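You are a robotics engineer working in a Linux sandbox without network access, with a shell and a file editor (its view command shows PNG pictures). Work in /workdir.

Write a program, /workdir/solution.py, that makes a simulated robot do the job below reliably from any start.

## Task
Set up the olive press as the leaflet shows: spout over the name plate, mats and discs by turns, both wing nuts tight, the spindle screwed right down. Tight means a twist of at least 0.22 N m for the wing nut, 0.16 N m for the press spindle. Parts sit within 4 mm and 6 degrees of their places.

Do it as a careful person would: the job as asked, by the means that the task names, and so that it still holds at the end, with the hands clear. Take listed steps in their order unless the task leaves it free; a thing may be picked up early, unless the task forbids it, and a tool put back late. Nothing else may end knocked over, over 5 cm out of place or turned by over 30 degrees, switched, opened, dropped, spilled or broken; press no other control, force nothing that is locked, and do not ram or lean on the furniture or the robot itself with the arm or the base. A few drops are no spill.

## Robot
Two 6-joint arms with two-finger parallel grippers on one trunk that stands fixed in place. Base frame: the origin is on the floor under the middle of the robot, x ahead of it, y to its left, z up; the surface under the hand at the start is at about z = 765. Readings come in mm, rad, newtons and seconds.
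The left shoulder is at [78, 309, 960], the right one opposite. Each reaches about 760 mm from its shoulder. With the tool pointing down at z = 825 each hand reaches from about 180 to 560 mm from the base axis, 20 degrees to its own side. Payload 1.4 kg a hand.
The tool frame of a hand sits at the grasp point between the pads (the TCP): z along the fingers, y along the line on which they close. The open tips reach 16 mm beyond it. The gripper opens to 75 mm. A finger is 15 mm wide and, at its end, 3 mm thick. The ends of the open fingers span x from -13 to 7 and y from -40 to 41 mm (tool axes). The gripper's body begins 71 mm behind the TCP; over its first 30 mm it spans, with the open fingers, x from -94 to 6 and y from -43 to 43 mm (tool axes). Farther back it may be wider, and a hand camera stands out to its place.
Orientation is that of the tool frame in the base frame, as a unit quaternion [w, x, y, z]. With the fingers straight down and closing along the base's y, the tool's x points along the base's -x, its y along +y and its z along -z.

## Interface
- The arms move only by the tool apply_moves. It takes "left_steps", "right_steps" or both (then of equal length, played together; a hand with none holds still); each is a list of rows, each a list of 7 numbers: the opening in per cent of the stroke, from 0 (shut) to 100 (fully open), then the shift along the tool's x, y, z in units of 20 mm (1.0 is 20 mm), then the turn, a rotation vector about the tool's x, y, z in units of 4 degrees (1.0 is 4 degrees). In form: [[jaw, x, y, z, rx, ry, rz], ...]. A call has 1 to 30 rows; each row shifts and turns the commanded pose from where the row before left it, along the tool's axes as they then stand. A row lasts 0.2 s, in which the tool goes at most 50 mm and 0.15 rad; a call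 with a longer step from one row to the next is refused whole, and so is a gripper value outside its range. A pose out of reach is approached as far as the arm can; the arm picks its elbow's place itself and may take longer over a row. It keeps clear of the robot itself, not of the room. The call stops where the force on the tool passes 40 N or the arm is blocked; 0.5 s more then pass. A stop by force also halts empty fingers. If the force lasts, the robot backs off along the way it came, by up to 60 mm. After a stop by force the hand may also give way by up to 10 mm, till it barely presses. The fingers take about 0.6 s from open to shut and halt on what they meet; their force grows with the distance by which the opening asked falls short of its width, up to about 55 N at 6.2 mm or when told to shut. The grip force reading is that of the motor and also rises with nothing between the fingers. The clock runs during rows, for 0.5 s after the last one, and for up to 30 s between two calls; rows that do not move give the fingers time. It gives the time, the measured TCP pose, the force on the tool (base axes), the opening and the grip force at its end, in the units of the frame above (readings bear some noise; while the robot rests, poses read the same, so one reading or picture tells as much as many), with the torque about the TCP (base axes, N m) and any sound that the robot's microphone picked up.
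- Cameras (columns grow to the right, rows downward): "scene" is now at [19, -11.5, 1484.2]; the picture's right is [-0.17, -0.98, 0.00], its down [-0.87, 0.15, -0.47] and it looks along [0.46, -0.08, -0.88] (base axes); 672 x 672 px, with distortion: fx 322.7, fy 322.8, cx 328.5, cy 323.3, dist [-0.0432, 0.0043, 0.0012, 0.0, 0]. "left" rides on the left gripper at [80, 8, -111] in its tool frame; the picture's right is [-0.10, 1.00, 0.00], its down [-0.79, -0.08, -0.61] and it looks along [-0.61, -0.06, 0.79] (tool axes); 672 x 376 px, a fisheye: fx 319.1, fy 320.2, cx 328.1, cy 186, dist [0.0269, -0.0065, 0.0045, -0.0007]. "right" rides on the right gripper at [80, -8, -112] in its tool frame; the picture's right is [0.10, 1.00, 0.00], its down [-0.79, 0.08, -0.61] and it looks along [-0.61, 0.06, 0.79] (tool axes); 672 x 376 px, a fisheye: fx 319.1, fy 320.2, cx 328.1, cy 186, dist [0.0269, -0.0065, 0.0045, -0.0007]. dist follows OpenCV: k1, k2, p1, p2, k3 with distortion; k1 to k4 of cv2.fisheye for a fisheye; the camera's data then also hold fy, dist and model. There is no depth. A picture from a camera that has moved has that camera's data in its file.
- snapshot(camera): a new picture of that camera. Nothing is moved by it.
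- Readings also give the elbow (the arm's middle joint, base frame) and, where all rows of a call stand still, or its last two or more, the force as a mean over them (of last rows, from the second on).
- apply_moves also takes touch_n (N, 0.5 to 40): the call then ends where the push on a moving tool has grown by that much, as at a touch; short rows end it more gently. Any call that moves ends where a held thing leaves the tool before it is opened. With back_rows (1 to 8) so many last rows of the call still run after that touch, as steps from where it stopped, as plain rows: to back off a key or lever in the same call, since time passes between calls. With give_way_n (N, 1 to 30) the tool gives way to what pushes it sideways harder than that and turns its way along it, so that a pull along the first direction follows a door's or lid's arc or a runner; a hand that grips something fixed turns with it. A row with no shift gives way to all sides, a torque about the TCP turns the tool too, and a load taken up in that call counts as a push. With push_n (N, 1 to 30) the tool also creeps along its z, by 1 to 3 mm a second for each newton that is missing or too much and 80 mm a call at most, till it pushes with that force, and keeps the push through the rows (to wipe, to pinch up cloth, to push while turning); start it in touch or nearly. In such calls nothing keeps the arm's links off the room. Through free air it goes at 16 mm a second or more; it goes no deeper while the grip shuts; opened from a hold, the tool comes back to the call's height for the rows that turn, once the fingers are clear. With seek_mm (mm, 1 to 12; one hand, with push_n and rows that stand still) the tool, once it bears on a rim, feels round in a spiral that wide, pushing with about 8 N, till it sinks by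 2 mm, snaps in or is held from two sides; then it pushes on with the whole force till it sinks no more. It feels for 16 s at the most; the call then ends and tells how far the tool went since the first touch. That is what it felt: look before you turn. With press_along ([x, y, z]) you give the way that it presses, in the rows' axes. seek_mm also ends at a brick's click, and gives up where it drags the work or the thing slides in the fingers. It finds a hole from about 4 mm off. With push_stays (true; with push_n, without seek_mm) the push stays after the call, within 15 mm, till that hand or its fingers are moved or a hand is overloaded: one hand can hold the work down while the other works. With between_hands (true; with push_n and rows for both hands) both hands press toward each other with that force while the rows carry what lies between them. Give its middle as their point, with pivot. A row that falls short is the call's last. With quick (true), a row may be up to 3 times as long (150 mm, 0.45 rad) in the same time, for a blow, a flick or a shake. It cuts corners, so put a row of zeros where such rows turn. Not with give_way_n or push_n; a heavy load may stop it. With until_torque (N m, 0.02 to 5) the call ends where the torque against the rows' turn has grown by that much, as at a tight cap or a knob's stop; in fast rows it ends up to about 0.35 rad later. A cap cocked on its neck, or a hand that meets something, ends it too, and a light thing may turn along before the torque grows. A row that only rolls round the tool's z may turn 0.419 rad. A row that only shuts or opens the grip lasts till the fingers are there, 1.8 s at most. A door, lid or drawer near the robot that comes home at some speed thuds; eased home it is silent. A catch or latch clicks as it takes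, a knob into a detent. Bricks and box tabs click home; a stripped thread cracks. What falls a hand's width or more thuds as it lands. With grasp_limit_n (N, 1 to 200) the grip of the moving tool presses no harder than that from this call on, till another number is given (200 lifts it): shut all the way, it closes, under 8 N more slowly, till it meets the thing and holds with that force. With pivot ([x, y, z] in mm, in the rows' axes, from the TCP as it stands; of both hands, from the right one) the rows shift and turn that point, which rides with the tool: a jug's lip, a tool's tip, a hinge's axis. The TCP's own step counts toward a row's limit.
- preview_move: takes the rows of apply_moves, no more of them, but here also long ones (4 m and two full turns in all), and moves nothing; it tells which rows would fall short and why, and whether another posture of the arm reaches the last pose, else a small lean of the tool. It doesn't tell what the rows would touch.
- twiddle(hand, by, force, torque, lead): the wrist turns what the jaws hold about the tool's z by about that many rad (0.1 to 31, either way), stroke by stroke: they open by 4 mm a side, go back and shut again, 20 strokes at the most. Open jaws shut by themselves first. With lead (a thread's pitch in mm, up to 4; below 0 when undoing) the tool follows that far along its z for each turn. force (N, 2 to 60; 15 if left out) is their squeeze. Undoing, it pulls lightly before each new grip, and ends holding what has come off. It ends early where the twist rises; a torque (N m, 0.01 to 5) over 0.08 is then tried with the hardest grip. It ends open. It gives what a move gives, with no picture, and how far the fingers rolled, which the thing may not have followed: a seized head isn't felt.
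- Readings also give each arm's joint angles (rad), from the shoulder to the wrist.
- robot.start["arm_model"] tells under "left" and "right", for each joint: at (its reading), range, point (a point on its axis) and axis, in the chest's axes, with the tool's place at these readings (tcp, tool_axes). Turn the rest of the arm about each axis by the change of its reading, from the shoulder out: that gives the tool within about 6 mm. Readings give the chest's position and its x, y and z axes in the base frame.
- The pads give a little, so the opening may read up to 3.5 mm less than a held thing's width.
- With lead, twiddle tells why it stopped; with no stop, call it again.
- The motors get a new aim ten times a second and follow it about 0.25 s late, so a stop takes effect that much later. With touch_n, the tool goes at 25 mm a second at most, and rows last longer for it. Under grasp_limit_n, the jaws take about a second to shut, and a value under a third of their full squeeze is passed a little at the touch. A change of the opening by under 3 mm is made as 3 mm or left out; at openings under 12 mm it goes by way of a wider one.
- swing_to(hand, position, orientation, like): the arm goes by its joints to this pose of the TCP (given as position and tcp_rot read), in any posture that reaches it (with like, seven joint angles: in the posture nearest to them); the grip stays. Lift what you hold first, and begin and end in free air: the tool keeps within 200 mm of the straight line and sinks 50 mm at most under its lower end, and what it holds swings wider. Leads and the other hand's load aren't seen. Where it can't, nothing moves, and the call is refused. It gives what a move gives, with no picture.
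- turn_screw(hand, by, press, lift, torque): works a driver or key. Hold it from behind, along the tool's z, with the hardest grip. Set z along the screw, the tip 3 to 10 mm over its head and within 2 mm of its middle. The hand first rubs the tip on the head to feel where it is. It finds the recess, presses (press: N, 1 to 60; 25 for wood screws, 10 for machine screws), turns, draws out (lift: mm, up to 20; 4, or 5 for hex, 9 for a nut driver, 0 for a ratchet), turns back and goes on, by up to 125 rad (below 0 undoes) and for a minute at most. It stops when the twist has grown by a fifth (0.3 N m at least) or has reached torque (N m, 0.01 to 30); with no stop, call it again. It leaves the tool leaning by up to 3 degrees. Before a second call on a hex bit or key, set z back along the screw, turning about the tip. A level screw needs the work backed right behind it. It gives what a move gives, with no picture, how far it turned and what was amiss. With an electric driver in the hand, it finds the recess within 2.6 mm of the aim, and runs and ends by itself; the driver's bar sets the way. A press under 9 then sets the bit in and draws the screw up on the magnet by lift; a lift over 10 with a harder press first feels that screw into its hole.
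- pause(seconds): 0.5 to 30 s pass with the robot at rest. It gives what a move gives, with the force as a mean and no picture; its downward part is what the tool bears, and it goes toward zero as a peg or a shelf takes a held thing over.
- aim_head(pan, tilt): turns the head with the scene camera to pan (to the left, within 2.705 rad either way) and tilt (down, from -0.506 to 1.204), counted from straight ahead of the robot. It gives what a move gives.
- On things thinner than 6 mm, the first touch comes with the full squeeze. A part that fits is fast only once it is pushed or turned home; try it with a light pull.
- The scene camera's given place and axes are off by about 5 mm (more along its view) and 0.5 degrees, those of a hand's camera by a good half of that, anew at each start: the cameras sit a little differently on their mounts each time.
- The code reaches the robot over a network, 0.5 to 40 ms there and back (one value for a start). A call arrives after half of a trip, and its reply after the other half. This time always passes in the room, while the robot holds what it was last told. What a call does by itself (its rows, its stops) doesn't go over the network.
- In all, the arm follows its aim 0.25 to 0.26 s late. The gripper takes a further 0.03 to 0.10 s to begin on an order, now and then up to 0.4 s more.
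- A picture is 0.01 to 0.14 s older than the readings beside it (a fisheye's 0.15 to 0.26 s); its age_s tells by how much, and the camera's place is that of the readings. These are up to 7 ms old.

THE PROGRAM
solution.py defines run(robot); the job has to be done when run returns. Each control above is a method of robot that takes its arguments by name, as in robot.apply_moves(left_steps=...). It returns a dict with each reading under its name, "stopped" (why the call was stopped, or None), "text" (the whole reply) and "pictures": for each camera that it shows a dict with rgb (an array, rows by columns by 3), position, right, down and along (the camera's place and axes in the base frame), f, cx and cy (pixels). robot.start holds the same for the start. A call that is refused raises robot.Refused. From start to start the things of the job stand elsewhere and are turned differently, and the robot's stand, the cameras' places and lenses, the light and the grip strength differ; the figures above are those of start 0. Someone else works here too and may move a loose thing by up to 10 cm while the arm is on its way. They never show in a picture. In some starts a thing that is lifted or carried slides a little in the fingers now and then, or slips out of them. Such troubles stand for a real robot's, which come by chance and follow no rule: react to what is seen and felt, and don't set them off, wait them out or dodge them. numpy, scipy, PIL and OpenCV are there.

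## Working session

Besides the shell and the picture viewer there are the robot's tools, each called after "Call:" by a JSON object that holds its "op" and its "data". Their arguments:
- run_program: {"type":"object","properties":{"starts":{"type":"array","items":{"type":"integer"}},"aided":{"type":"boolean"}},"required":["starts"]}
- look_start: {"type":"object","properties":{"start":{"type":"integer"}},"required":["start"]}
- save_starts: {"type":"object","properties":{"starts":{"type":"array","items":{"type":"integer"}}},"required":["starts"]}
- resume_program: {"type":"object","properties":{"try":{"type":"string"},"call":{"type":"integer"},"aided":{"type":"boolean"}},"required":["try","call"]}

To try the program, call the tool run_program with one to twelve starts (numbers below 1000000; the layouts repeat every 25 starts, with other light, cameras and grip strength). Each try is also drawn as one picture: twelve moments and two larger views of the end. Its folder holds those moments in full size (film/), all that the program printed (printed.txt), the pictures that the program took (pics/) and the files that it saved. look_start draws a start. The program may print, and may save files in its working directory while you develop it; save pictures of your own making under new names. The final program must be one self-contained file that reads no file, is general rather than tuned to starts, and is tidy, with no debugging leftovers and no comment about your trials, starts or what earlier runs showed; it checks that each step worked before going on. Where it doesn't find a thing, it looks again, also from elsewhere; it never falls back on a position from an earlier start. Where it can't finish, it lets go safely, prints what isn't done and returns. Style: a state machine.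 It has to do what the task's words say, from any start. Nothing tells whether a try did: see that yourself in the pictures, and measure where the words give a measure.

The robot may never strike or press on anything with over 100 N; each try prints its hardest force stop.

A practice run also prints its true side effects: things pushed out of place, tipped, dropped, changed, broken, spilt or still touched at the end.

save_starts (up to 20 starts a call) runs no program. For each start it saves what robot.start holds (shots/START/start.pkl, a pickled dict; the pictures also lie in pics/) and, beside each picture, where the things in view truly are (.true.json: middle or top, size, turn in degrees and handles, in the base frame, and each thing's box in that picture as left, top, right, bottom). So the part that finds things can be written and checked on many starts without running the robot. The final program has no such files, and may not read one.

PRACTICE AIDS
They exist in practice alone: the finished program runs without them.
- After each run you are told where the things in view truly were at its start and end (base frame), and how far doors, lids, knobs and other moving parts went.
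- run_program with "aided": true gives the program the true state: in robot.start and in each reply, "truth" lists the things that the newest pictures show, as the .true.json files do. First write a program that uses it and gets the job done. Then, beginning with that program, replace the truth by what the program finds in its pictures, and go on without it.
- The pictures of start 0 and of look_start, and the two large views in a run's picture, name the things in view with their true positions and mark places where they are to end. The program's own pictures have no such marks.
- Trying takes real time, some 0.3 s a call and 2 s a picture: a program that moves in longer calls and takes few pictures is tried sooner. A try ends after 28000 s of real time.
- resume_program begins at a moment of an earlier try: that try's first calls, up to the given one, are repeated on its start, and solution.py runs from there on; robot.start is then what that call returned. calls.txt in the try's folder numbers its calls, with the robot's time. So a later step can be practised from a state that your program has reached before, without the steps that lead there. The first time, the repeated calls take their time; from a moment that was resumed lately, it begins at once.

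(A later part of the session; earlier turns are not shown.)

```bash
cd /workdir; cat src/25_parts.py src/27_handling.py
```

```text
# ------------------------------------------------------------------ the press and its parts
# Sizes are in mm. Each origin lies in the middle of the part's foot, with z up as it is fitted.

TABLE = 765.0
FELT, PEDESTAL = 8.0, 20.0
BASE_TOP, POST_Y, POST_SHOULDER, POST_TOP = 32.5, 75.0, 132.0, 162.0
PAN_PLATFORM, PIN_LENGTH = 14.0, 72.0
HANDLE_Z = 51.0
PAINTED, UNSEEN = dict(span=0.0, rim=0.0), dict(rim=0.0, crease=0.0)


def tray_shape(pedestals=(), rails=(), **sockets):
    s = Shape(6.0)
    for out, reach, length in (((1, 0, 0), 120, 144), ((-1, 0, 0), 120, 144), ((0, 1, 0), 150, 114), ((0, -1, 0), 150, 114)):
        out = np.array(out, float)
        run = np.cross(UP, out) * length
        for r, z, normal, weight in ((reach - 0.4, 11.6, UP + out, 1.0), (reach - 5.2, 11.6, UP - out, 1.0),
                                     (reach - 0.4, 1.4, out - UP, 0.4), (reach - 5.3, 8.3, -out - UP, 0.4)):
            s.line(out * r + run + UP * z, out * r - run + UP * z, normal, hint=GREEN, crease=0.0, fillet=0.5, rim=weight)
        ends = [out * (reach - 5.5) - run * 1.03, out * (reach - 0.2) + run * 1.03 + 11.8 * UP]
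        s.box(np.min(ends, 0), np.max(ends, 0))
    s.box((-119, -149, 0), (119, 149, FELT))
    s.spacing = 4.0
    for at in pedestals:
        s.circle(18, PEDESTAL, (1, 1), at, **UNSEEN)
        s.tube(17.8, 0, PEDESTAL - 0.2, at)
        s.tube(4.5, 0, PEDESTAL + 4, at)
    for name, (at, r, top, bore) in sockets.items():
        s.sockets[name] = (*at, FELT)
        s.circle(r, top, (1, 1), at)
        s.circle(r, FELT, (1, -1), at, hint=YELLOW)
        s.circle(bore, top, (-1, 0), at, hint=LIGHT, **PAINTED)
        s.rod((*at, FELT + 1), (*at, top - 1), r)
        s.tube(r - 0.1, 0, top - 0.1, at, bore + 0.1)
    for x, y in rails:
        s.box_edges((x - 6, y - 20, FELT), (x + 6, y + 20, 16), **UNSEEN)
        s.box((x - 5.8, y - 19.8, 0), (x + 5.8, y + 19.8, 15.8))
    return s


def leaflet_shape():
    s = Shape(8.0)
    top = np.array([151.0, 0.0, 265.0])
    side = np.array([0.0, 210.0, 0.0])
    for a, b, out in ((-side, side, -top), (top - side, top + side, top), (side, top + side, side), (-side, top - side, -side)):
        s.line(a, b, out, hint=GREEN, **PAINTED)
    s.solids.append((pose(rot([0, np.arctan2(top[0], top[2]), 0]), top / 2 + [2, 0, 0]), np.array([1.5, 209, np.linalg.norm(top) / 2]), None))
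    return s


def base_shape():
    s = Shape(4.0)
    s.box_edges((-60, -105.1, 2.8), (60, 105.1, 32.7), fillet=6.4, hint=GREEN, crease=0.0)
    s.box((-58, -103, 5), (58, 103, 30.5))
    s.box((-53, -98, 5), (53, 98, 32.6))
    s.box((-60.2, -50, 8), (0, 50, 27))
    s.circle(39.3, 38, (-1, 1))
    s.circle(45, 38, (1, 1), rim=0.3, crease=0.3)
    s.tube(44.5, 30, 37.8, bore=39.6)
    plate = [(-60.2, -43.1, 9), (-60.2, 43.1, 9), (-60.2, 43.1, 26), (-60.2, -43.1, 26)]
    for i, out in enumerate(((0, 0, -1), (0, 1, 0), (0, 0, 1), (0, -1, 0))):
        s.line(plate[i], plate[(i + 1) % 4], out, hint=LIGHT, **PAINTED)
    s.spacing = 2.5
    for y in (-POST_Y, POST_Y):
        s.rod((0, y, 50), (0, y, 130), 7.05)
        s.rod((0, y, 134), (0, y, 160), 4.1, rim=0.6)
        s.circle(7.0, 131.5, (1, 1), (0, y))
        s.circle(3.85, POST_TOP, (1, 1), (0, y))
        s.tube(10, 30, 41, (0, y))
        s.tube(7, 30, 131.5, (0, y))
        s.tube(4.1, 131, POST_TOP, (0, y))
    return s


def spout_shape():
    s = Shape()
    s.rod((-49, 0, 11.5), (-74, 0, 8.8), 3.1, rim=2.0)
    return s


def pan_shape():
    s = spout_shape()
    s.circle(47.15, 20.4, (1, 1))
    s.circle(43.55, 20.4, (-1, 1))
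    s.circle(30.1, 13.75, (1, 1))
    s.circle(7.0, 13.75, (-1, 1))
    s.rod((0, 0, 6), (0, 0, 20), 47.1)
    s.tube(47, 4, 20.3, bore=43.7)
    s.tube(30, 0, 13.6, bore=7.2)
    s.tube(44, 0, 5)
    s.box((-76, -2, 8.5), (-47, 2, 12))
    return s


def pin_shape():
    s = Shape(2.0)
    s.rod((0, 0, 3), (0, 0, PIN_LENGTH - 3), 5.85)
    s.circle(4.15, PIN_LENGTH + 0.2, (1, 1), rim=2.5)
    s.circle(4.15, -0.2, (1, -1), rim=2.5)
    s.tube(5.8, 3, PIN_LENGTH - 3)
    s.tube(4.1, 0, PIN_LENGTH)
    return s


def disc_shape():
    s = Shape()
    s.circle(28.85, 3.9, (1, 1), fillet=1.2, crease=0.5)
    s.circle(28.85, 1.1, (1, -1), fillet=1.2, crease=0.5)
    s.circle(6.45, 5.05, (-1, 1))
    s.tube(29.5, 0.3, 4.6, bore=6.7)
    return s


def mat_shape():
    s = Shape(faintness=1.7)
    s.circle(28.75, 10.7, (1, 1), fillet=1.15, crease=0.0)
    s.circle(28.75, 1.5, (1, -1), fillet=1.15, crease=0.0)
    s.circle(6.55, 11.9, (-1, 0), hint=LIGHT, **PAINTED)
    s.circle(21.4, 11.8, (-1, 0), hint=RED, **PAINTED)
    s.circle(23.9, 11.8, (1, 0), hint=RED, **PAINTED)
    s.tube(29.2, 0.5, 11.5, bore=6.8)
    return s


def block_shape():
    s = Shape()
    s.circle(27.3, 0.3, (1, -1))
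    s.circle(27.8, 22.1, (0.92, 0.38), span=22.5)
    s.circle(24.6, 25.1, (0.38, 0.92), span=22.5, crease=0.3)
    s.rod((0, 0, 1), (0, 0, 21), 27.8)
    s.circle(14.05, 26.1, (1, 0), hint=YELLOW, **PAINTED)
    s.circle(6.5, 0, (-1, 0), hint=LIGHT, crease=3.0, **PAINTED)
    s.tube(27.3, 0.6, 21.9, bore=6.6)
    s.tube(24.3, 20, 24.9)
    s.tube(13.8, 20, 25.9)
    return s


def beam_shape():
    s = Shape(4.0)
    s.box_edges((-16, -97, 0), (16, 97, 20), fillet=0.45)
    s.edges[s.edges[:, 4] != 0, 14:16] = 0.4
    s.box((-15.7, -96.7, 0.3), (15.7, 96.7, 19.7))
    for y, r in ((-POST_Y, 5.0), (POST_Y, 5.0), (0.0, 7.9)):
        for z in (0, 20):
            s.circle(r, z, (-1, 0), (0, y), hint=LIGHT, crease=2.0, **PAINTED)
    s.circle(13.4, 20, (1, 0), **PAINTED)
    return s


def nut_shape():
    s = Shape(2.0, 1.15)
    s.circle(10.45, 0, (1, -1), hint=GOLDEN)
    s.circle(9.3, 11, (1, 1), hint=GOLDEN, crease=0.0)
    s.circle(4.55, 11, (-1, 0), hint=GOLDEN, **PAINTED)
    s.rod((0, 0, 0), (0, 0, 11), 10.45, 9.3, hint=GOLDEN)
    s.tube(9.1, 0, 10.9, bore=4.7)
    s.tube(9.7, 0.2, 4, bore=5.0)
    wing = [(11.0, 2.8), (18.1, 10.2), (19.4, 15.3), (18.0, 20.4), (15.0, 21.2), (11.5, 19.2), (8.6, 11.5)]
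    for side in (1, -1):
        for (x0, z0), (x1, z1) in zip(wing, wing[1:]):
            out = unit([side * (z1 - z0), 0, x0 - x1])
            for y in (1, -1):
                s.line((side * x0, 1.3 * y, z0), (side * x1, 1.3 * y, z1), out + [0, y, 0], fillet=0.8, crease=0.0, hint=GOLDEN)
            s.line((side * x1, -1.3, z1), (side * x1, 1.3, z1), (side * (x1 - 15), 0, z1 - 15), fillet=0.8, span=27.0, crease=0.0, hint=GOLDEN)
        s.solids.append((pose(rot([np.pi / 2, 0, 0]), (side * 15.3, 0, 16.6)), np.array([4.7, 4.7, 1.9]), 0.0))
        s.box((side * 12 - 3, -1.9, 8), (side * 12 + 3, 1.9, 13))
    return s


def spindle_shape():
    s = Shape(2.0)
    for side in (1, -1):
        s.rod((side * 13, 0, HANDLE_Z), (side * 32, 0, HANDLE_Z), 5.5)
        s.ball((side * 38.6, 0, HANDLE_Z), 7.1, RED)
        s.solids.append((pose(rot([0, np.pi / 2, 0]), (side * 38.6, 0, HANDLE_Z)), np.array([6.4, 6.4, 3.0]), 0.0))
    s.solids.append((pose(rot([0, np.pi / 2, 0]), (0, 0, HANDLE_Z)), np.array([5.3, 5.3, 43.0]), 0.0))
    s.rod((0, 0, 42), (0, 0, 58), 12.2)
    s.circle(12.2, 58, (0.92, 0.38), span=22.5)
    s.circle(9.2, 61, (0.38, 0.92), span=22.5)
    s.circle(12.2, 41.2, (1, -1))
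    s.rod((0, 0, 5), (0, 0, 40), 7.6, rim=0.5)
    s.circle(5.0, -0.2, (1, -1))
    s.tube(11.8, 41.5, 57.8)
    s.tube(8.8, 57, 60.7)
    s.tube(7.0, 4, 44)
    s.tube(4.8, 0.2, 5)
    return s


TRAYS = (tray_shape([(65, -5), (65, 95), (-35, 5), (-35, 100)], pin=((70, -95), 14.8, 25.6, 7.15)),
         tray_shape([(-70, -5)], [(-45, -100), (45, -100)], spindle=((-60, 100), 16.4, 29.8, 9.0)))
MARKS = dict(pan=spout_shape())
SHAPES = dict(tray=tray_shape(), leaflet=leaflet_shape(), base=base_shape(), pan=pan_shape(), pin=pin_shape(), disc=disc_shape(),
              mat=mat_shape(), block=block_shape(), beam=beam_shape(), nut=nut_shape(), spindle=spindle_shape())


# ------------------------------------------------------------------ how each part lies and is held

Grip = collections.namedtuple("Grip", "T width cost firm", defaults=(0.0, False))
Rest = collections.namedtuple("Rest", "T evidence period step steady", defaults=(1, 1, True))
Part = collections.namedtuple("Part", "weight squeeze tint turns rests grips twist reluctance", defaults=(0, 0.0))
Thread = collections.namedtuple("Thread", "lead length torque grips")
Step = collections.namedtuple("Step", "name y z onto mouth drop", defaults=(0.0,))

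ROUND, TWOFOLD = headings(0, 360, 10), headings(0, 360, 180)
SHALLOW = ((PAD, 0.0), ((1.0, 0.0, 9.5), 2.0), ((4.0, 0.0, 10.5), 4.0))
# Colours beside the felt's, as logarithms of red over green and green over blue, and how far each may be off.
STEEL, WOOD, STRAW, BRASS = (-0.01, -0.05, 0.13, 0.17), (0.22, 0.27, 0.15, 0.22), (0.15, 0.25, 0.13, 0.17), (0.26, 0.7, 0.18, 0.32)


def tipped(about_x, about_y, middle):
    """The turn of a part about a point of its axis, in degrees."""
    return raised(pose(rot(np.radians([about_x, about_y, 0]))) @ pose(p=-middle * UP), middle)


def lying(about_x, about_y, middle, height):
    return raised(tipped(about_x, about_y, middle), height - middle)


def round_grips(width, heights, ways=(0,)):
    return [Grip(grasp((0, 0, z), heading, pitch), width, 0.5 * abs(z - heights[0]) + 0.05 * pitch)
            for z in heights for heading in ways for pitch in range(0, 51, 5)]


def pin_grips():
    return [Grip(grasp((0, 0, 52), 0, pitch, pad=pad), 12, cost + 0.04 * pitch)
            for pitch in range(20, 101, 5) for pad, cost in SHALLOW]


def block_grips():
    return round_grips(55.5, (14,)) + [Grip(grasp((0, 0, 12), 0, pitch), 55.5, 3) for pitch in range(60, 360, 10)]


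def beam_grips():
    return [Grip(tipped(0, face, 10) @ grasp((0, y, z), 90, pitch), width, cost + (y / 45) ** 2 + 0.02 * abs(pitch - 20))
            for face, z, width, cost in ((0, 12, 32, 0), (90, 14, 20, 2), (180, 12, 32, 0), (270, 14, 20, 2))
            for y in range(-80, 81, 20) for pitch in range(-30, 81, 10)]


def nut_grips(pitches, ends_cost):
    return [Grip(grasp((0, 0, z), heading, pitch), width, cost + 0.05 * abs(pitch), firm) for pitch in pitches
            for z, heading, width, cost, firm in ((12, 22.5, 19.5, 0, True), (12, -22.5, 19.5, 0, True), (16.5, 90, 41, ends_cost, False))]


def fallen_nut_grips():
    return [Grip(grasp((0, 0, 15), 90, pitch, pad=pad), 41, 8 + cost) for pitch in range(60, 301, 10) for pad, cost in SHALLOW]


def handle_grips(leans):
    hub = [Grip(grasp((0, 0, 52), heading, pitch), 24, 0.1 * abs(heading) + 0.04 * abs(pitch), True)
           for heading in (0, 15, -15) for pitch in range(-10, 56, 5)]
    return hub + [Grip(grasp((x, 0, HANDLE_Z), 0, pitch, lean, (-1, 0, 8.5)), 12, 2 + 0.02 * abs(pitch) + 0.02 * abs(lean))
                  for x in (23, -23) for pitch in range(-20, 51, 10) for lean in leans]


def shaft_grips():
    return [Grip(grasp((0, 0, z), 90 + aside, pitch, pad=(0, 0, 8)), 15, 2 + 0.03 * abs(abs(pitch) - 90) + 0.03 * abs(aside))
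            for pitch, z in ((70, 16), (80, 18), (90, 20), (100, 22), (110, 24), (120, 25), (-70, 29), (-80, 30), (-90, 31), (-100, 29))
            for aside in range(-45, 46, 15)]


UPRIGHT = np.eye(4)
PARTS = dict(
    pan=Part(1.8, 40, STEEL, UPRIGHT[None], [Rest(UPRIGHT, 22, 360, 30)], round_grips(58, (17, 18.5), range(0, 360, 15)), 180, 7.0),
    mat=Part(0.25, 25, STRAW, ROUND, [Rest(UPRIGHT, 10)], round_grips(59, (9.5, 11, 12.5))),
    spindle=Part(1.2, 45, STEEL, TWOFOLD, [Rest(UPRIGHT, 10, 180, 10, False), Rest(lying(91, 0, 50, 12.3), 10, 360, 10)],
                 handle_grips(range(-135, 136, 15)) + shaft_grips(), 20, 2.5),
    nut=Part(0.3, 25, BRASS, TWOFOLD, [Rest(UPRIGHT, 4, 180, 15), Rest(lying(95, 0, 6, 9.5), 6, 360, 15)],
             nut_grips(range(-10, 51, 5), 8) + fallen_nut_grips(), 0, 0.7),
    block=Part(0.6, 30, WOOD, ROUND, [Rest(UPRIGHT, 7), Rest(tipped(0, 180, 13), 8), Rest(lying(0, 90, 13, 27.5), 14, 360, 15)],
               block_grips()),
    beam=Part(1.0, 50, WOOD, TWOFOLD,
              [Rest(UPRIGHT, 16, 180, 5), Rest(lying(0, 90, 10, 16), 16, 360, 5), Rest(tipped(0, 180, 10), 16, 180, 5)], beam_grips()),
    disc=Part(1.0, 30, STEEL, ROUND, [Rest(UPRIGHT, 7)], round_grips(59, (5, 7, 8, 9, 10, 11))),
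    pin=Part(0.5, 50, STEEL, np.vstack([ROUND, ROUND @ tipped(180, 0, PIN_LENGTH / 2)]),
             [Rest(UPRIGHT, 12, steady=False), Rest(lying(0, 90, PIN_LENGTH / 2, 6), 20, 180, 10)], pin_grips()))
THREADS = dict(nut=Thread(1.5, 9.0, 0.47, nut_grips(range(20, 56, 5), 0)), spindle=Thread(4.6, 25.0, 0.42, handle_grips(range(-60, 61, 15))))

# The leaflet's order: each part's seat over the base, the thing that it goes onto, the height of that one's mouth,
# and how far over its seat the part is let go.
STEPS = (Step("pan", 0, 32.4, "base", 38), Step("pin", 0, 35.9, "pan", PAN_PLATFORM),
         Step("mat", 0, 46.4, "pin", PIN_LENGTH, 2), Step("disc", 0, 59.4, "pin", PIN_LENGTH, 6),
         Step("mat", 0, 64.4, "pin", PIN_LENGTH, 2), Step("disc", 0, 77.4, "pin", PIN_LENGTH, 6),
         Step("mat", 0, 82.4, "pin", PIN_LENGTH, 2), Step("block", 0, 95.4, "pin", PIN_LENGTH),
         Step("beam", 0, POST_SHOULDER, "base", POST_TOP), Step("nut", POST_Y, 161, "base", POST_TOP),
         Step("nut", -POST_Y, 161, "base", POST_TOP), Step("spindle", 0, 146.5, "beam", 20))
```

```bash
cd /workdir; cat src/30_view.py src/32_search.py src/35_hand.py
```

```text
# ------------------------------------------------------------------ pictures

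OPPONENT = np.array([[0.35, 0.45, 0.2], [1.1, -1.1, 0.0], [0.45, 0.45, -0.9]], np.float32)
CONFIRMED = 0.33


class View:
    """One picture with its lens and the camera's pose."""

    def __init__(self, picture):
        self.rgb = np.asarray(picture["rgb"], np.float32)
        self.colour = cv2.GaussianBlur(self.rgb, (0, 0), 0.6) @ OPPONENT.T
        self.focal = np.array([picture["f"], picture.get("fy", picture["f"])], float)
        self.centre = np.array([picture["cx"], picture["cy"]], float)
        self.dist = np.r_[picture.get("dist", []), np.zeros(5)]
        self.fisheye = picture.get("model") == "fisheye"
        axes = np.column_stack([picture["right"], picture["down"], picture["along"]])
        self.T = pose(rot(rotvec(axes)), picture["position"])
        self.seen, self.felt = {}, None
        rows, columns = np.indices(self.rgb.shape[:2])
        self.free = (np.hypot(columns - self.centre[0], rows - self.centre[1]) < 1.09 * self.focal[0]).astype(np.uint8)
        self.free[:2] = self.free[-2:] = self.free[:, :2] = self.free[:, -2:] = 0

    def cover(self, corners):
        """Leaves out the part of the picture that a convex thing hides."""
        if np.all(apply(inv(self.T), corners)[:, 2] < 0):
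            return
        outline = cv2.convexHull(self.project(corners).round().astype(np.int32))
        cv2.fillConvexPoly(self.free, outline, 0)
        cv2.polylines(self.free, [outline], True, 0, 6)

    def pixels(self, c):
        """Pixels of points given in the camera's frame."""
        k = self.dist
        if self.fisheye:
            r = np.hypot(c[..., 0], c[..., 1]) + 1e-9
            a = np.minimum(np.arctan2(r, c[..., 2]), 1.6)
            s = a * a
            xy = c[..., :2] * (a * (1 + s * (k[0] + s * (k[1] + s * (k[2] + s * k[3])))) / r)[..., None]
        else:
            xy = np.clip(c[..., :2] / np.maximum(c[..., 2:], 1e-3), -3, 3)
            x, y, s = xy[..., 0], xy[..., 1], np.sum(xy * xy, -1)
            skew = np.stack([2 * k[2] * x * y + k[3] * (s + 2 * x * x), k[2] * (s + 2 * y * y) + 2 * k[3] * x * y], -1)
            xy = xy * (1 + s * (k[0] + s * (k[1] + s * k[4])))[..., None] + skew
        return xy * self.focal + self.centre

    def project(self, pts):
        return self.pixels((pts - self.T[:3, 3]) @ self.T[:3, :3])

    def shows(self, uv):
        return sample(self.free, uv, cv2.INTER_NEAREST) > 0

    def unhidden(self, pts, bodies):
        eye, clear = self.T[:3, 3], np.ones(len(pts), bool)
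        sight = unit(pts - eye)
        for body in bodies:
            back = inv(body.T)
            to_middle = apply(body.T, body.shape.sphere[0]) - eye
            near = clear & (to_middle @ to_middle - (sight @ to_middle) ** 2 < body.shape.sphere[1] ** 2)
            if near.any():
                clear[near] = ~body.shape.hides(apply(back, eye), apply(back, pts[near]), -0.35)
        return clear

    def doubt(self, body):
        """The covariance of the body's pose as one picture gives it at best; its distance is the least sure."""
        depth = np.r_[0.2 * (body.p - self.T[:3, 3]) / body.shape.sphere[1], 0, 0, 0]
        return spread(0.2, 0.2, 0.12, 0.12) + np.outer(depth, depth)

    def confirms(self, body):
        return self.seen.get(body, (0, 0))[0] > CONFIRMED

    def refutes(self, body, least):
        share, amount = self.seen.get(body, (0, 0))
        return share < 0.22 and amount > least

    def tints(self, body, others=()):
        """The logarithms of red over green and green over blue at points of the body."""
        uv = self.project(body.core[self.unhidden(body.core, others)])
        return -np.diff(np.log(sample(self.rgb, uv[self.shows(uv)]) + 12), axis=1)


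def sample(image, uv, how=cv2.INTER_LINEAR):
    flat = np.asarray(uv, np.float32).reshape(-1, 2)
    padded = np.zeros((len(flat) // 1024 + 1, 1024, 2), np.float32)
    padded.reshape(-1, 2)[:len(flat)] = flat
    values = cv2.remap(image, padded, None, how, borderMode=cv2.BORDER_CONSTANT)
    return values.reshape(-1, *image.shape[2:])[:len(flat)].reshape(*np.shape(uv)[:-1], *image.shape[2:])


class Outline:
    """The edge points of some bodies that a view should show."""

    def __init__(self, view, bodies, others=(), whole=False):
        eye = view.T[:3, 3]
        rows = []
        for i, body in enumerate(bodies):
            r = body.shape.seen_from(apply(inv(body.T), eye))
            R = body.T[:3, :3].T
            rows.append(np.c_[r[:, :3] @ R + body.p, r[:, 3:6] @ R, r[:, 6:9] @ R, r[:, 9:], np.full(len(r), i)])
        rows = np.vstack(rows)
        rows = rows[whole | view.shows(view.project(rows[:, :3]))]
        rows = rows[view.unhidden(rows[:, :3], [*bodies, *others])]
        self.points, self.hint = rows[:, :3], rows[:, 9:12]
        self.owner = rows[:, -1].astype(int)
        self.faintness = np.array([[body.shape.faintness] for body in bodies])[self.owner]
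        self.uv = view.project(self.points)
        run = (view.project(self.points + 0.1 * rows[:, 3:6]) - self.uv) * 10
        self.run = unit(run)
        self.normal = self.run[:, ::-1] * [1, -1]
        outward = np.sum((view.project(self.points + 0.3 * rows[:, 6:9]) - self.uv) * self.normal, 1)
        self.normal[outward < 0] *= -1
        self.weight = rows[:, 12] * np.minimum(np.linalg.norm(run, axis=1) / 5.0, 1.0)
        self.slope = np.stack([np.sum((view.project(self.points + 0.05 * e) - self.uv) * self.normal, 1) * 20
                               for e in np.eye(3)], 1)

    def motion(self, centre):
        """How each point moves across its edge, in pixels, for a shift and a turn about the centre."""
        return np.c_[self.slope, np.cross(self.points - centre, self.slope)]

    def steps(self, view, reach):
        """The strength of the colour step across each edge point, at each pixel out to reach."""
        across = np.arange(-reach - 1, reach + 2)[None, :, None, None] * self.normal[:, None, None]
        uv = self.uv[:, None, None] + across + np.array([-2.0, -0.7, 0.7, 2.0])[:, None] * self.run[:, None, None]
        colour = sample(view.colour, uv).mean(2)
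        step = (colour[:, 2:] - colour[:, :-2]) * (170.0 / (colour[:, 1:-1, :1] + 50.0))
        unsure = 1 - np.linalg.norm(self.hint, axis=1, keepdims=True)
        strength = np.maximum(1.3 * np.sum(step * unit(self.hint)[:, None], 2), unsure * np.linalg.norm(step, axis=2))
        free = view.shows(uv[:, :, 1])
        return strength * self.faintness, free[:, 2:] & free[:, :-2]

    def search(self, view, reach, keep=4):
        """Offsets and credibility of the best few picture edges near each point."""
        s, free = self.steps(view, reach + 1)
        mid, before, after = s[:, 1:-1], s[:, :-2], s[:, 2:]
        peak = np.where((mid > before) & (mid >= after) & free[:, :-2] & free[:, 2:], mid, 0.0)
        offset = np.arange(-reach, reach + 1) + np.clip(0.5 * (after - before) / (2 * mid - before - after + 1e-6), -1, 1)
        best = np.argsort(-peak, 1)[:, :keep]
        peak = np.take_along_axis(peak, best, 1)
        credit = peak ** 2 / (peak ** 2 + 14.0 ** 2) * np.sqrt(peak / (peak[:, :1] + 1e-6))
        return np.take_along_axis(offset, best, 1), credit


def snap(view, o, centre, cov):
    """Of many shifts and turns about a centre, drawn from a covariance, the one that best lays an outline on the picture."""
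    root = np.linalg.cholesky(cov)
    J = o.motion(centre) @ root
    reach = int(min(3.5 * np.linalg.norm(J, axis=1).max(), 40)) + 3
    s, free = o.steps(view, reach)
    ridges = free * (s >= np.roll(s, 1, 1)) * (s >= np.roll(s, -1, 1)) * s ** 2 / (s ** 2 + 24.0 ** 2)
    random, best = np.random.default_rng(0), np.zeros((40, 6))
    for scale, blur in ((1.2, 2.0), (0.4, 1.5), (0.15, 1.2), (0.06, 0.9)):
        credit = np.minimum(cv2.GaussianBlur(ridges, (9, 1), blur) * blur * 2.5, 1) * o.weight[:, None]
        draws = np.vstack([best, np.tile(best, (100, 1)) + scale * random.normal(size=(4000, 6))])
        cells = np.clip(np.float32(draws) @ np.float32(J.T) + (reach + 0.5), 0, 2 * reach).astype(np.int32)
        cells += np.arange(len(J), dtype=np.int32) * (2 * reach + 1)
        best = draws[np.argsort(0.2 * np.sum(draws ** 2, 1) - np.float32(credit).take(cells).sum(1))[:40]]
    return root @ best[0]


def fit(view, bodies, cov, others=(), reaches=(10, 4, 2), means=None):
    """Moves the camera and the bodies, within their joint covariance, onto the picture's edges.

    Gives each body's share of edge found, the weight of its edge in view, and the new covariance.
    """
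    movers = [view, *bodies]
    means = means or [m.T for m in movers]
    prior = np.linalg.inv(cov)
    for reach in reaches:
        o = Outline(view, bodies, others)
        offsets, credit = o.search(view, reach)
        J = np.zeros((len(o.uv), len(cov)))
        J[:, :6] = -o.motion(view.T[:3, 3])
        for i, body in enumerate(bodies):
            J[o.owner == i, 6 * i + 6:6 * i + 12] = o.motion(body.p)[o.owner == i]
        gone = np.concatenate([difference(m.T, T) for m, T in zip(movers, means)])
        x = np.zeros(len(cov))
        for width in np.geomspace(max(reach / 2.0, 0.9), max(reach / 6.0, 0.7), 8):
            miss = offsets - (J @ x)[:, None]
            match = credit * np.exp(-0.5 * (miss / width) ** 2)
            match *= (o.weight / (match.sum(1) + 0.25) / (1.5 * width) ** 2)[:, None]
            H = (J.T * match.sum(1)) @ J + prior
            x = np.linalg.solve(H, J.T @ np.sum(match * offsets, 1) - prior @ gone)
        for i, m in enumerate(movers):
            m.T = nudged(m.T, x[6 * i:6 * i + 6])
    found = np.max(credit * np.exp(-0.5 * (offsets - (J @ x)[:, None]) ** 2), 1, initial=0.0)
    amount = np.bincount(o.owner, o.weight, len(bodies))
    return np.bincount(o.owner, o.weight * found, len(bodies)) / (amount + 1.0), amount, np.linalg.inv(H)


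def fit_one(view, body, cov, others=(), reaches=(10, 4, 2)):
    """Fits one body with the camera held still."""
    share, amount, cov = fit(view, [body], block_diag(FIXED, cov), others, reaches)
    return share[0], amount[0], cov[6:, 6:]


# ------------------------------------------------------------------ searching a picture

HINTS = np.array([ANY, GREEN, RED, YELLOW, LIGHT], float)
DIRECTIONS, CELLS = 16, 56


class EdgeMaps:
    """For each colour hint and direction, how well each pixel's neighbourhood shows such an edge."""

    def __init__(self, view):
        self.view = view
        gain = 170.0 / (view.colour[..., :1] + 50.0)
        gx, gy = (cv2.Sobel(view.colour, -1, *axis, scale=0.25) * gain for axis in ((1, 0), (0, 1)))
        whole = np.sum(gx * gx + gy * gy, 2) + 1e-3
        self.maps = np.zeros((len(HINTS), DIRECTIONS, *whole.shape), np.uint8)
        disc = cv2.getStructuringElement(cv2.MORPH_ELLIPSE, (5, 5))
        for k in range(DIRECTIONS):
            step = gx * np.float32(np.cos(2 * np.pi * k / DIRECTIONS)) + gy * np.float32(np.sin(2 * np.pi * k / DIRECTIONS))
            power = np.sum(step * step, 2)
            square = (power / whole) ** 3
            for i, hint in enumerate(HINTS):
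                s = (1.3 * np.maximum(step @ hint.astype(np.float32), 0)) ** 2 if hint.any() else power
                near = cv2.dilate((square * 250 * s / (s + 22.0 ** 2)).astype(np.uint8), disc)
                self.maps[i, k] = (cv2.blur(near, (3, 3)) + 1) * view.free

    def best_shift(self, body, span):
        """The score and the pose of the body's best match within a square about its place."""
        o = Outline(self.view, [body], whole=True)
        total = np.cumsum(o.weight)
        chosen = np.searchsorted(total, (np.arange(48) + 0.5) / 48 * total[-1])
        hint = np.argmax(o.hint[chosen] @ HINTS.T, 1)
        way = np.round(np.arctan2(*o.normal[chosen].T[::-1]) * DIRECTIONS / (2 * np.pi)).astype(int) % DIRECTIONS
        knots, cells = np.linspace(-0.5, 0.5, 4), np.linspace(-0.5, 0.5, CELLS)
        blend = (np.vander(cells, 4) @ np.linalg.inv(np.vander(knots))).astype(np.float32)
        shifts = span * np.stack(np.meshgrid(knots, knots, [0.0], indexing="ij"), -1)[:, :, 0]
        uv = self.view.project(o.points[chosen, None, None] + shifts).astype(np.float32) + 0.5
        height, width = self.view.free.shape
        u, v = (np.clip(blend @ uv[..., i] @ blend.T, 0, n - 1).astype(np.int32) for i, n in enumerate((width, height)))
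        hits = self.maps.take(v * width + u + ((hint * DIRECTIONS + way) * height * width).astype(np.int32)[:, None, None])
        score = hits.sum(0, np.int32) / (250.0 * (0.7 * np.maximum(np.count_nonzero(hits, 0), 24) + 0.3 * 48))
        i, j = np.unravel_index(score.argmax(), score.shape)
        return score[i, j], pose(p=(span * cells[i], span * cells[j], 0)) @ body.T

    def candidates(self, body, stances, centres, span, most, plausible=lambda body: True):
        """The best few poses of a body in any of these stances near any of these places."""
        found = [self.best_shift(body.copy(pose(p=centre) @ stance), span) for centre in centres for stance in stances]
        kept = []
        for score, T in sorted(found, key=lambda f: -f[0])[:60]:
            crowd = sum(np.linalg.norm(T[:3, 3] - other[:3, 3]) < 25 for other in kept)
            if score > 0.3 and len(kept) < most and crowd < 2 and plausible(body.copy(T)):
                kept.append(T)
        return kept


def tiles(lo, hi, span):
    xs, ys = ((a + b) / 2 + span * (np.arange(n) - (n - 1) / 2) for a, b in zip(lo, hi) for n in [int((b - a) / span) + 1])
    return [np.array([x, y, TABLE]) for x in xs for y in ys]


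def evidence_for(views, body, others):
    fits = [fit_one(view, body.copy(), spread(1, 1, 1, 2), others, (5, 2)) for view in views
            if np.linalg.norm(body.p - view.T[:3, 3]) < 520]
    return sum((share - 0.27) * amount for share, amount, _ in fits)


def likeliest(views, choices, others):
    """That one of several poses or shapes of a thing for which the pictures hold the most evidence."""
    return max(choices, key=lambda body: evidence_for(views, body, others))


def retwist(views, body, degrees, others, reluctance=1.0):
    """Turns a part about its axis, by up to so many degrees, if the pictures speak clearly for that."""
    def worth(angle):
        mark = Body(body.name, MARKS.get(body.name, body.shape), body.T @ turned(np.radians(angle)))
        doubt = reluctance * PARTS[body.name].reluctance * min(abs(angle) / 30, 1)
        return evidence_for(views, mark, others + [body] * (body.name in MARKS)) - doubt
    body.T = body.T @ turned(np.radians(max(range(-degrees, degrees + 1, 4), key=worth)))


# ------------------------------------------------------------------ the gripper

STROKE = 75.0
FINGER = (((7, -6), (0, 3), 13.5), ((7, -34), (0, 8.5), -16.0), ((7.5, -65), (2, 23.5), -54.0), ((7, -70), (3, 24), -72.0))


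def finger_corners(opening):
    """The corners of the convex pieces of both fingers, in the tool's frame."""
    pieces = []
    for side in (1, -1):
        cuts = [[(x, side * (opening / 2 + y), z) for x in xs for y in ys] for xs, ys, z in FINGER]
        pieces += [np.array(a + b) for a, b in zip(cuts, cuts[1:])]
    return pieces


def block_corners(xs, ys, zs):
    return np.array([(x, y, z) for x in xs for y in ys for z in zs], float)


class Hull:
    """The whole hand at one opening, as convex pieces."""

    def __init__(self, opening):
        ring = [(29 * np.cos(a) - 44, 29 * np.sin(a)) for a in np.arange(8) * np.pi / 4]
        pieces = finger_corners(opening) + [
            block_corners((6, -94), (-43, 43), (-63, -90)), block_corners((72, 106), (-22, 22), (-104, -140)),
            block_corners((-20, 80), (-12, 12), (-110, -128)), np.array([(x, y, z) for x, y in ring for z in (-86, -196)])]
        for side in (1, -1):
            pieces.append(np.array([(x, side * (opening / 2 + y), z) for x, z, ys in (
                (-47, -32, (2, 5)), (-47, -72, (2, 23)), (-94, -57, (2, 16)), (-94, -72, (2, 16))) for y in ys]))
        self.pieces, self.corners = pieces, np.unique(np.vstack(pieces), axis=0)
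        planes = [np.unique(ConvexHull(p).equations.round(4), axis=0) for p in pieces]
        self.planes, self.firsts = np.vstack(planes), np.cumsum([0] + [len(p) for p in planes[:-1]])

    def distance(self, pts):
        return np.maximum.reduceat(self.planes[:, :3] @ pts.T + self.planes[:, 3:], self.firsts).min(0)


hull_at = functools.lru_cache(None)(Hull)


def bulk(*boxes):
    s = Shape(20.0)
    for lo, hi in boxes:
        s.box(lo, hi)
        s.box_edges(lo, hi)
    return s


HAND_BULK = bulk(((-34, -47, -30), (8, 47, 14)), ((-94, -62, -90), (8, 62, -30)), ((-75, -32, -240), (106, 32, -90)))
FOREARM_BULK = bulk(((-45, -45, -40), (45, 45, FORE + 40)))


def finger_edges():
    s = Shape()
    g = STROKE / 2
    for side in (1, -1):
        s.spacing = 3.0
        s.line((6.76, side * (g + 2.8), 10), (6.27, side * (g + 8.13), -16), (0, side, 0), hint=DARK, **PAINTED)
        s.line((6.27, side * (g + 8.84), -16), (7.49, side * (g + 23.17), -54), (0, side, 0), hint=DARK, **PAINTED)
        s.line((-9.71, side * g, 10), (-46.78, side * (g + 2.08), -32), (-1, 0, 1), hint=DARK, **PAINTED)
        s.spacing = 0.6
        s.line((5.76, side * (g - 0.3), 13.32), (6.76, side * (g + 1), 13.32), UP, hint=DARK, crease=6.0, **PAINTED)
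    return s


def camera_mount(picture, tool):
    """The hand camera's true pose on the tool, from a picture of the open fingers."""
    view = View(picture)
    view.T = inv(tool) @ view.T
    cov = block_diag(spread(2.5, 2.5, 0.25, 0.25), FIXED)
    fit(view, [Body("fingers", finger_edges(), np.eye(4))], cov, reaches=(20, 12, 12, 6, 4, 3, 2, 2))
    return view.T
```

```bash
cd /workdir; cat src/40_arm.py src/50_world.py
```

```text
# ------------------------------------------------------------------ the arms

STIFFNESS = np.array([80e3, 80e3, 80e3, 10e3, 10e3, 10e3])
FRICTION = np.radians([0.1, 0.27, 0.24, 0.24, 0.15, 0.1])
SHAKE = np.radians([0.4, 0.8, -0.8, 0.8, -0.65, 0.65])
TREMOR = (1, -0.85, 0.72, -0.6, 0.5, -0.4, 0.3, -0.2, 0)
# An arm's errors: joint offsets, sag per N m, the pose of its foot, and a rest that depends on the posture.
ERROR_MEAN = np.r_[np.zeros(6), np.radians([0, 0.04, 0.05, 0.3, 1.0, 0]), 0, 0, -1, 0, np.radians(-0.6), 0, np.zeros(6)]
ERROR_SPREAD = np.r_[np.radians([0.3, 0.5, 0.6, 3.0, 1.5, 2.0, 1e-3, 0.05, 0.12, 0.25, 1.0, 1e-3]),
                     13, 6, 2, np.radians([0.25, 0.4, 0.01]), 0.7, 0.7, 0.6, np.radians([0.15, 0.15, 0.15])]
REST = slice(18, 24)


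class Arm:
    """One arm: its readings, its errors and the rows that move it."""

    def __init__(self, robot, hand):
        self.robot, self.hand, self.other = robot, hand, None
        self.errors = ERROR_MEAN.copy()
        self.held, self.weight, self.mishaps = None, 0.0, []
        self.q, self.travel, self.known = np.zeros(6), 0.0, (None, None)
        self.read(robot.start)
        self.command, self.jaw, self.play = self.reading.copy(), STROKE, 0.0
        self.relax()
        self.mount = camera_mount(robot.start["pictures"][hand], self.reading)

    def read(self, reply):
        w, x, y, z = reply[self.hand + "_tcp_rot"]
        self.reading = pose(Rotation.from_quat([x, y, z, w]).as_matrix(), reply[self.hand + "_position"])
        self.opening = reply[self.hand + "_opening"]
        self.force, self.torque = np.array(reply[self.hand + "_wrist_force"]), np.array(reply[self.hand + "_ft_torque"])
        a, side = reply[self.hand + "_joint angles"], 1 if self.hand == "right" else -1
        q = np.array([side * a[0], a[1], a[3], a[4], side * (np.pi / 2 - a[5]), -side * a[6]])
        self.travel += np.linalg.norm(q - self.q)
        self.q = q

    def shift(self, x):
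        self.errors = self.errors + x

    def bend(self, q, errors):
        """By how much the joints truly stand off their readings."""
        T, points, axes = arm_frames(self.hand, q)
        load = np.zeros(6)
        for centre, newtons, n in (((points[1] + points[2]) / 2, 11.8, 2), ((points[2] + points[3]) / 2, 9.8, 3),
                                   (points[4], 4.9, 4), (apply(T, [-35, 0, -100]), 8.8, 6)):
            lever = (centre - points[:n]) / 1000
            load[:n] += newtons * (lever[:, 0] * axes[:n, 1] - lever[:, 1] * axes[:n, 0])
        return errors[:6] + errors[6:12] * load - [self.play, 0, 0, 0, 0, 0]

    def footing(self, errors):
        foot = pose(p=shoulder(self.hand))
        return nudged(foot, errors[12:18]) @ inv(foot)

    def true_pose(self, q, errors=None):
        """Where the tool truly is when the joints read q."""
        e = self.errors if errors is None else errors
        return self.footing(e) @ arm_frames(self.hand, q + self.bend(q, e))[0] @ nudged(np.eye(4), e[REST])

    @property
    def T(self):
        key = (self.q.tobytes(), self.errors.tobytes(), self.play)
        if key != self.known[0]:
            self.known = (key, self.true_pose(self.q))
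        return self.known[1]

    @property
    def grip(self):
        return self.held.local if self.held else np.eye(4)

    def joints(self, T):
        """The readings at which the tool truly is at T, and the spare reach there; rougher for many poses at once."""
        true, spare = joints_for(self.hand, inv(self.footing(self.errors)) @ T @ inv(nudged(np.eye(4), self.errors[REST])))
        q = true - self.errors[:6]
        for _ in range(2 if T.ndim == 2 else 0):
            q = true - self.bend(q, self.errors)
        return q, spare

    def send(self, postures, **options):
        """Commands these joint angles, one row each."""
        rows, ends = [], []
        for q in postures:
            T = arm_frames(self.hand, np.clip(q, LIMITS[:, 0] + 0.01, LIMITS[:, 1] - 0.01))[0]
            at = before = ends[-1] if ends else self.command
            step = difference(T, before)
            n = int(max(np.linalg.norm(step[:3]) / 48, np.linalg.norm(step[3:]) / 0.145)) + 1
            for k in range(n):
                D = inv(at) @ nudged(before, step * (k + 1) / n)
                shift, turn = D[:3, 3].round(1), np.degrees(rotvec(D[:3, :3])).round(2)
                at = at @ pose(rot(np.radians(turn)), shift)
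                ends.append(at)
                rows.append([100 * self.jaw / STROKE, *(shift / 20).tolist(), *(turn / 4).tolist()])
        for i in range(0, len(rows), 30):
            reply = self.robot.apply_moves(**{self.hand + "_steps": rows[i:i + 30]}, **options)
            self.read(reply)
            self.other.read(reply)
            self.command = self.reading.copy() if reply["stopped"] else ends[i:i + 30][-1]
            self.play = np.radians(0.1) * np.tanh((joints_for(self.hand, self.command)[0][0] - self.q[0]) / 0.002)
            if reply["stopped"]:
                self.relax()
                raise Interrupted(reply["stopped"])

    def relax(self):
        """Takes the place where the arm has got to as its goal."""
        self.goal, self.lead, self.trim = self.q.copy(), np.zeros(6), np.zeros(6)

    def follow(self, postures, shake=0.0, press=0.0, **options):
        """Takes the joints through these angles, leading each by its friction; a dying tremor frees them from it at the end."""
        commands = []
        for q in postures:
            self.lead, self.goal = np.clip(self.lead + (q - self.goal), -FRICTION, FRICTION), q
            lifting = jacobian(self.hand, q, apply(arm_frames(self.hand, q)[0], self.grip[:3, 3]))[2]
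            middle = q + self.trim + lifting * (self.weight - press) / STIFFNESS
            commands.append(middle + self.lead)
        if shake:
            self.lead = np.zeros(6)
            commands += [middle + a * SHAKE for a in TREMOR if abs(a) <= shake]
        self.send(commands, **options)

    @property
    def aim(self):
        return self.true_pose(self.goal)

    def reaches(self, T):
        return ease_of(*self.joints(T)) > -2.5

    def trace(self, poses, **how):
        if not all(map(self.reaches, poses)):
            raise Setback("a pose is out of the %s arm's reach" % self.hand)
        self.follow([self.joints(T)[0] for T in poses], **how)

    def line(self, T, step=10.0, **how):
        start = self.aim
        x = difference(T, start)
        n = int(max(np.linalg.norm(x[:3]), 100 * np.linalg.norm(x[3:])) / step) + 1
        self.trace([nudged(start, x * k / n) for k in range(1, n + 1)], **how)

    def miss(self, T):
        """By how much the tool, or the foot of what it holds, stands off its place for the tool pose T."""
        return ((self.T - T) @ self.grip)[:3, 3]

    def settle(self, T, within=0.6, tries=4):
        """Brings the tool to T, trimming the command by what is missing."""
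        for _ in range(tries):
            self.line(T, 6.0, shake=1.0)
            if np.linalg.norm(self.miss(T) * [1, 1, 0.4]) < within:
                return
            self.trim += 0.35 * (self.goal - self.q)

    def set_jaws(self, opening, **options):
        if opening != self.jaw or options:
            self.jaw = float(opening)
            self.send([joints_for(self.hand, self.command)[0]], **options)

    def bulk(self, q):
        """The hand and the forearm at these joint angles, as things that the other arm keeps clear of."""
        _, points, axes = arm_frames(self.hand, q)
        along = unit(points[3] - points[2])
        forearm = pose(np.column_stack([np.cross(axes[2], along), axes[2], along]), points[2])
        return [Body("hand", HAND_BULK, self.true_pose(q)), Body("forearm", FOREARM_BULK, self.footing(self.errors) @ forearm)]

    def view(self):
        view = View(self.robot.snapshot(camera=self.hand)["pictures"][self.hand])
        T = self.T
        view.T = T @ self.mount
        side = 1 if self.hand == "right" else -1
        rack = block_corners((6, -20), (-side * (self.opening / 2 + 20), side * (36 - self.opening / 2)), (-64, -80))
        for corners in (*finger_corners(self.opening), rack, block_corners((5, -90), (-40, 0, 40), (-73, -120))):
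            view.cover(apply(T, corners))
        return view

    def slope(self, local):
        """How the pose of something on the tool changes with each of the arm's errors."""
        T = self.T @ local
        steps = np.diag(ERROR_SPREAD * 0.01)
        return np.array([difference(self.true_pose(self.q, self.errors + d) @ local, T) / d.sum() for d in steps]).T


# ------------------------------------------------------------------ what is known of the room

def about(point, origin, cov):
    """The covariance of a pose at origin whose turns, as given in cov, are about another point."""
    L = np.eye(6)
    L[:3, 3:] = np.cross(np.eye(3), np.subtract(origin, point)).T
    return L @ cov @ L.T


def slippage(grip, size):
    """The covariance of a thing's slip between the pads."""
    return about((1, 0, 7), grip[:3, 3], np.diag(np.r_[1, 0.3, 1, np.radians([0.7, 2, 1.2])] ** 2) * size ** 2)


class World:
    """One Kalman filter over the arms' errors and the poses of the things on the table."""

    def __init__(self, arms):
        self.arms, self.members, self.cov = list(arms), [], np.zeros((0, 0))
        for arm in arms:
            cov, H = np.diag(ERROR_SPREAD ** 2), arm.slope(np.eye(4))[:3]
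            self.add(arm, cov - cov @ H.T @ np.linalg.solve(H @ cov @ H.T + 25 * np.eye(3), H @ cov))

    @property
    def bodies(self):
        return [m for m, _ in self.members if isinstance(m, Body)]

    def named(self, *names):
        return [b for b in self.bodies if b.name in names]

    def others(self, *bodies):
        return [b for b in self.bodies if b not in bodies]

    def rows(self, member):
        first = 0
        for m, size in self.members:
            if m is member:
                return np.arange(first, first + size)
            first += size
        return np.zeros(0, int)

    def add(self, member, cov):
        self.remove(member)
        self.members.append((member, len(cov)))
        self.cov = block_diag(self.cov, cov)

    def add_all(self, bodies, cov):
        self.members += [(body, 6) for body in bodies]
        self.cov = block_diag(self.cov, cov)

    def remove(self, member):
        rows = self.rows(member)
        self.cov = np.delete(np.delete(self.cov, rows, 0), rows, 1)
        self.members = [entry for entry in self.members if entry[0] is not member]

    def loosen(self, member, cov):
        rows = self.rows(member)
        self.cov[np.ix_(rows, rows)] += cov

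    def attach(self, body, arm, grip, cov):
        body.holder, body.local, arm.held = arm, grip, body
        self.add(body, cov)

    def detach(self, arm, cov):
        body, T = arm.held, arm.held.T
        body.holder, body.local, arm.held, arm.weight = None, T, None, 0.0
        self.add(body, cov)

    def forget_rest(self, arm):
        """Lets the posture's share of the arm's errors fade as the arm travels."""
        kept, arm.travel = np.exp(-0.02 - arm.travel / 1.0), 0.0
        rows = self.rows(arm)[REST]
        arm.errors[REST] *= kept
        self.cov[rows] *= kept
        self.cov[:, rows] *= kept
        self.cov[rows, rows] += (1 - kept ** 2) * ERROR_SPREAD[REST] ** 2

    def absorb(self, arm, view, bodies, widely=False):
        """Corrects the arm's errors and the poses by those of the bodies that the picture confirms."""
        view.T = arm.T @ arm.mount
        outline = Outline(view, bodies, self.others(*bodies))
        bodies = [b for b, amount in zip(bodies, np.bincount(outline.owner, outline.weight, len(bodies))) if amount > 6]
        while bodies:
            H = np.zeros((6 + 6 * len(bodies), len(self.cov)))
            H[:6, self.rows(arm)] = arm.slope(arm.mount)
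            for i, body in enumerate(bodies):
                H[6 * i + 6:6 * i + 12, self.rows(body)] = body.axes
                if body.holder:
                    H[6 * i + 6:6 * i + 12, self.rows(body.holder)] = body.holder.slope(body.local)
            before = H @ self.cov @ H.T + block_diag(spread(0.25, 0.25, 0.08, 0.08), *map(view.doubt, bodies))
            blur = max(np.sqrt(np.trace(before[3:6, 3:6])) * view.focal[0], 1.5 * np.sqrt(np.diag(before)[6:].max()))
            means, others = [m.T for m in (view, *bodies)], self.others(*bodies)
            outline, copies, reaches = Outline(view, bodies, others), [b.copy() for b in bodies], [4, 3, 2]
            if widely:
                copies[0].shift(snap(view, outline, bodies[0].p, np.linalg.inv(np.linalg.inv(before)[6:, 6:])))
            elif blur < 6:
                view.T = nudged(view.T, -snap(view, outline, view.T[:3, 3], before[:6, :6] + spread(1.5, 1.5, 0.3, 0.3)))
            else:
                reaches = [r for r in (40, 24, 14, 8) if r < 4 * blur] + [5, 3, 2]
            share, amount, after = fit(view, copies, before, others, reaches, means)
            view.seen.update(zip(bodies, zip(share, amount)))
            if share.min() > CONFIRMED:
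                change = np.concatenate([difference(m.T, T) for m, T in zip((view, *copies), means)])
                gain = np.linalg.solve(before, H @ self.cov).T
                self.cov -= gain @ (before - after) @ gain.T
                self.cov = (self.cov + self.cov.T) / 2
                for member, _ in self.members:
                    member.shift(gain[self.rows(member)] @ change)
            view.T = arm.T @ arm.mount
            bodies = [b for b, s in zip(bodies, share) if share.min() <= CONFIRMED < s]

    def look(self, arm, doubtful=(), twist=0):
        """Takes a picture and learns from it. Doubtful bodies are sought widely; the first may be twisted by so many degrees."""
        self.forget_rest(arm)
        view = arm.view()
        for corners in hull_at(round(arm.other.opening)).pieces:
            view.cover(apply(arm.other.T, corners))
        pitch = self.rows(arm)[3]
        if self.cov[pitch, pitch] > np.radians(1.0) ** 2:
            self.absorb(arm, view, self.named("tray", "base"))
        self.absorb(arm, view, self.others(*doubtful))
        if twist:
            retwist([view], doubtful[0], twist, self.others(doubtful[0]))
        for body in doubtful:
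            self.allow_leap(view, body)
            self.absorb(arm, view, [body], widely=True)
        return view

    def allow_leap(self, view, body):
        """Gives up a body's known pose if the picture speaks clearly for one well off it, as after a slip or a push."""
        small, large = (slippage(body.local, size) if body.holder else spread(1, 0.6, 1, 2) * size ** 2 for size in (0.7, 3.5))
        others, wide = self.others(body), body.axes @ large @ body.axes.T
        share, amount, _ = fit_one(view, body.copy(), body.axes @ small @ body.axes.T, others, (4, 3, 2))
        if amount > 15:
            far = body.copy(nudged(body.T, snap(view, Outline(view, [body], others), body.p, wide)))
            if fit_one(view, far, wide, others, (4, 3, 2))[0] > max(share + 0.08, CONFIRMED + 0.05):
                self.loosen(body, large)
```

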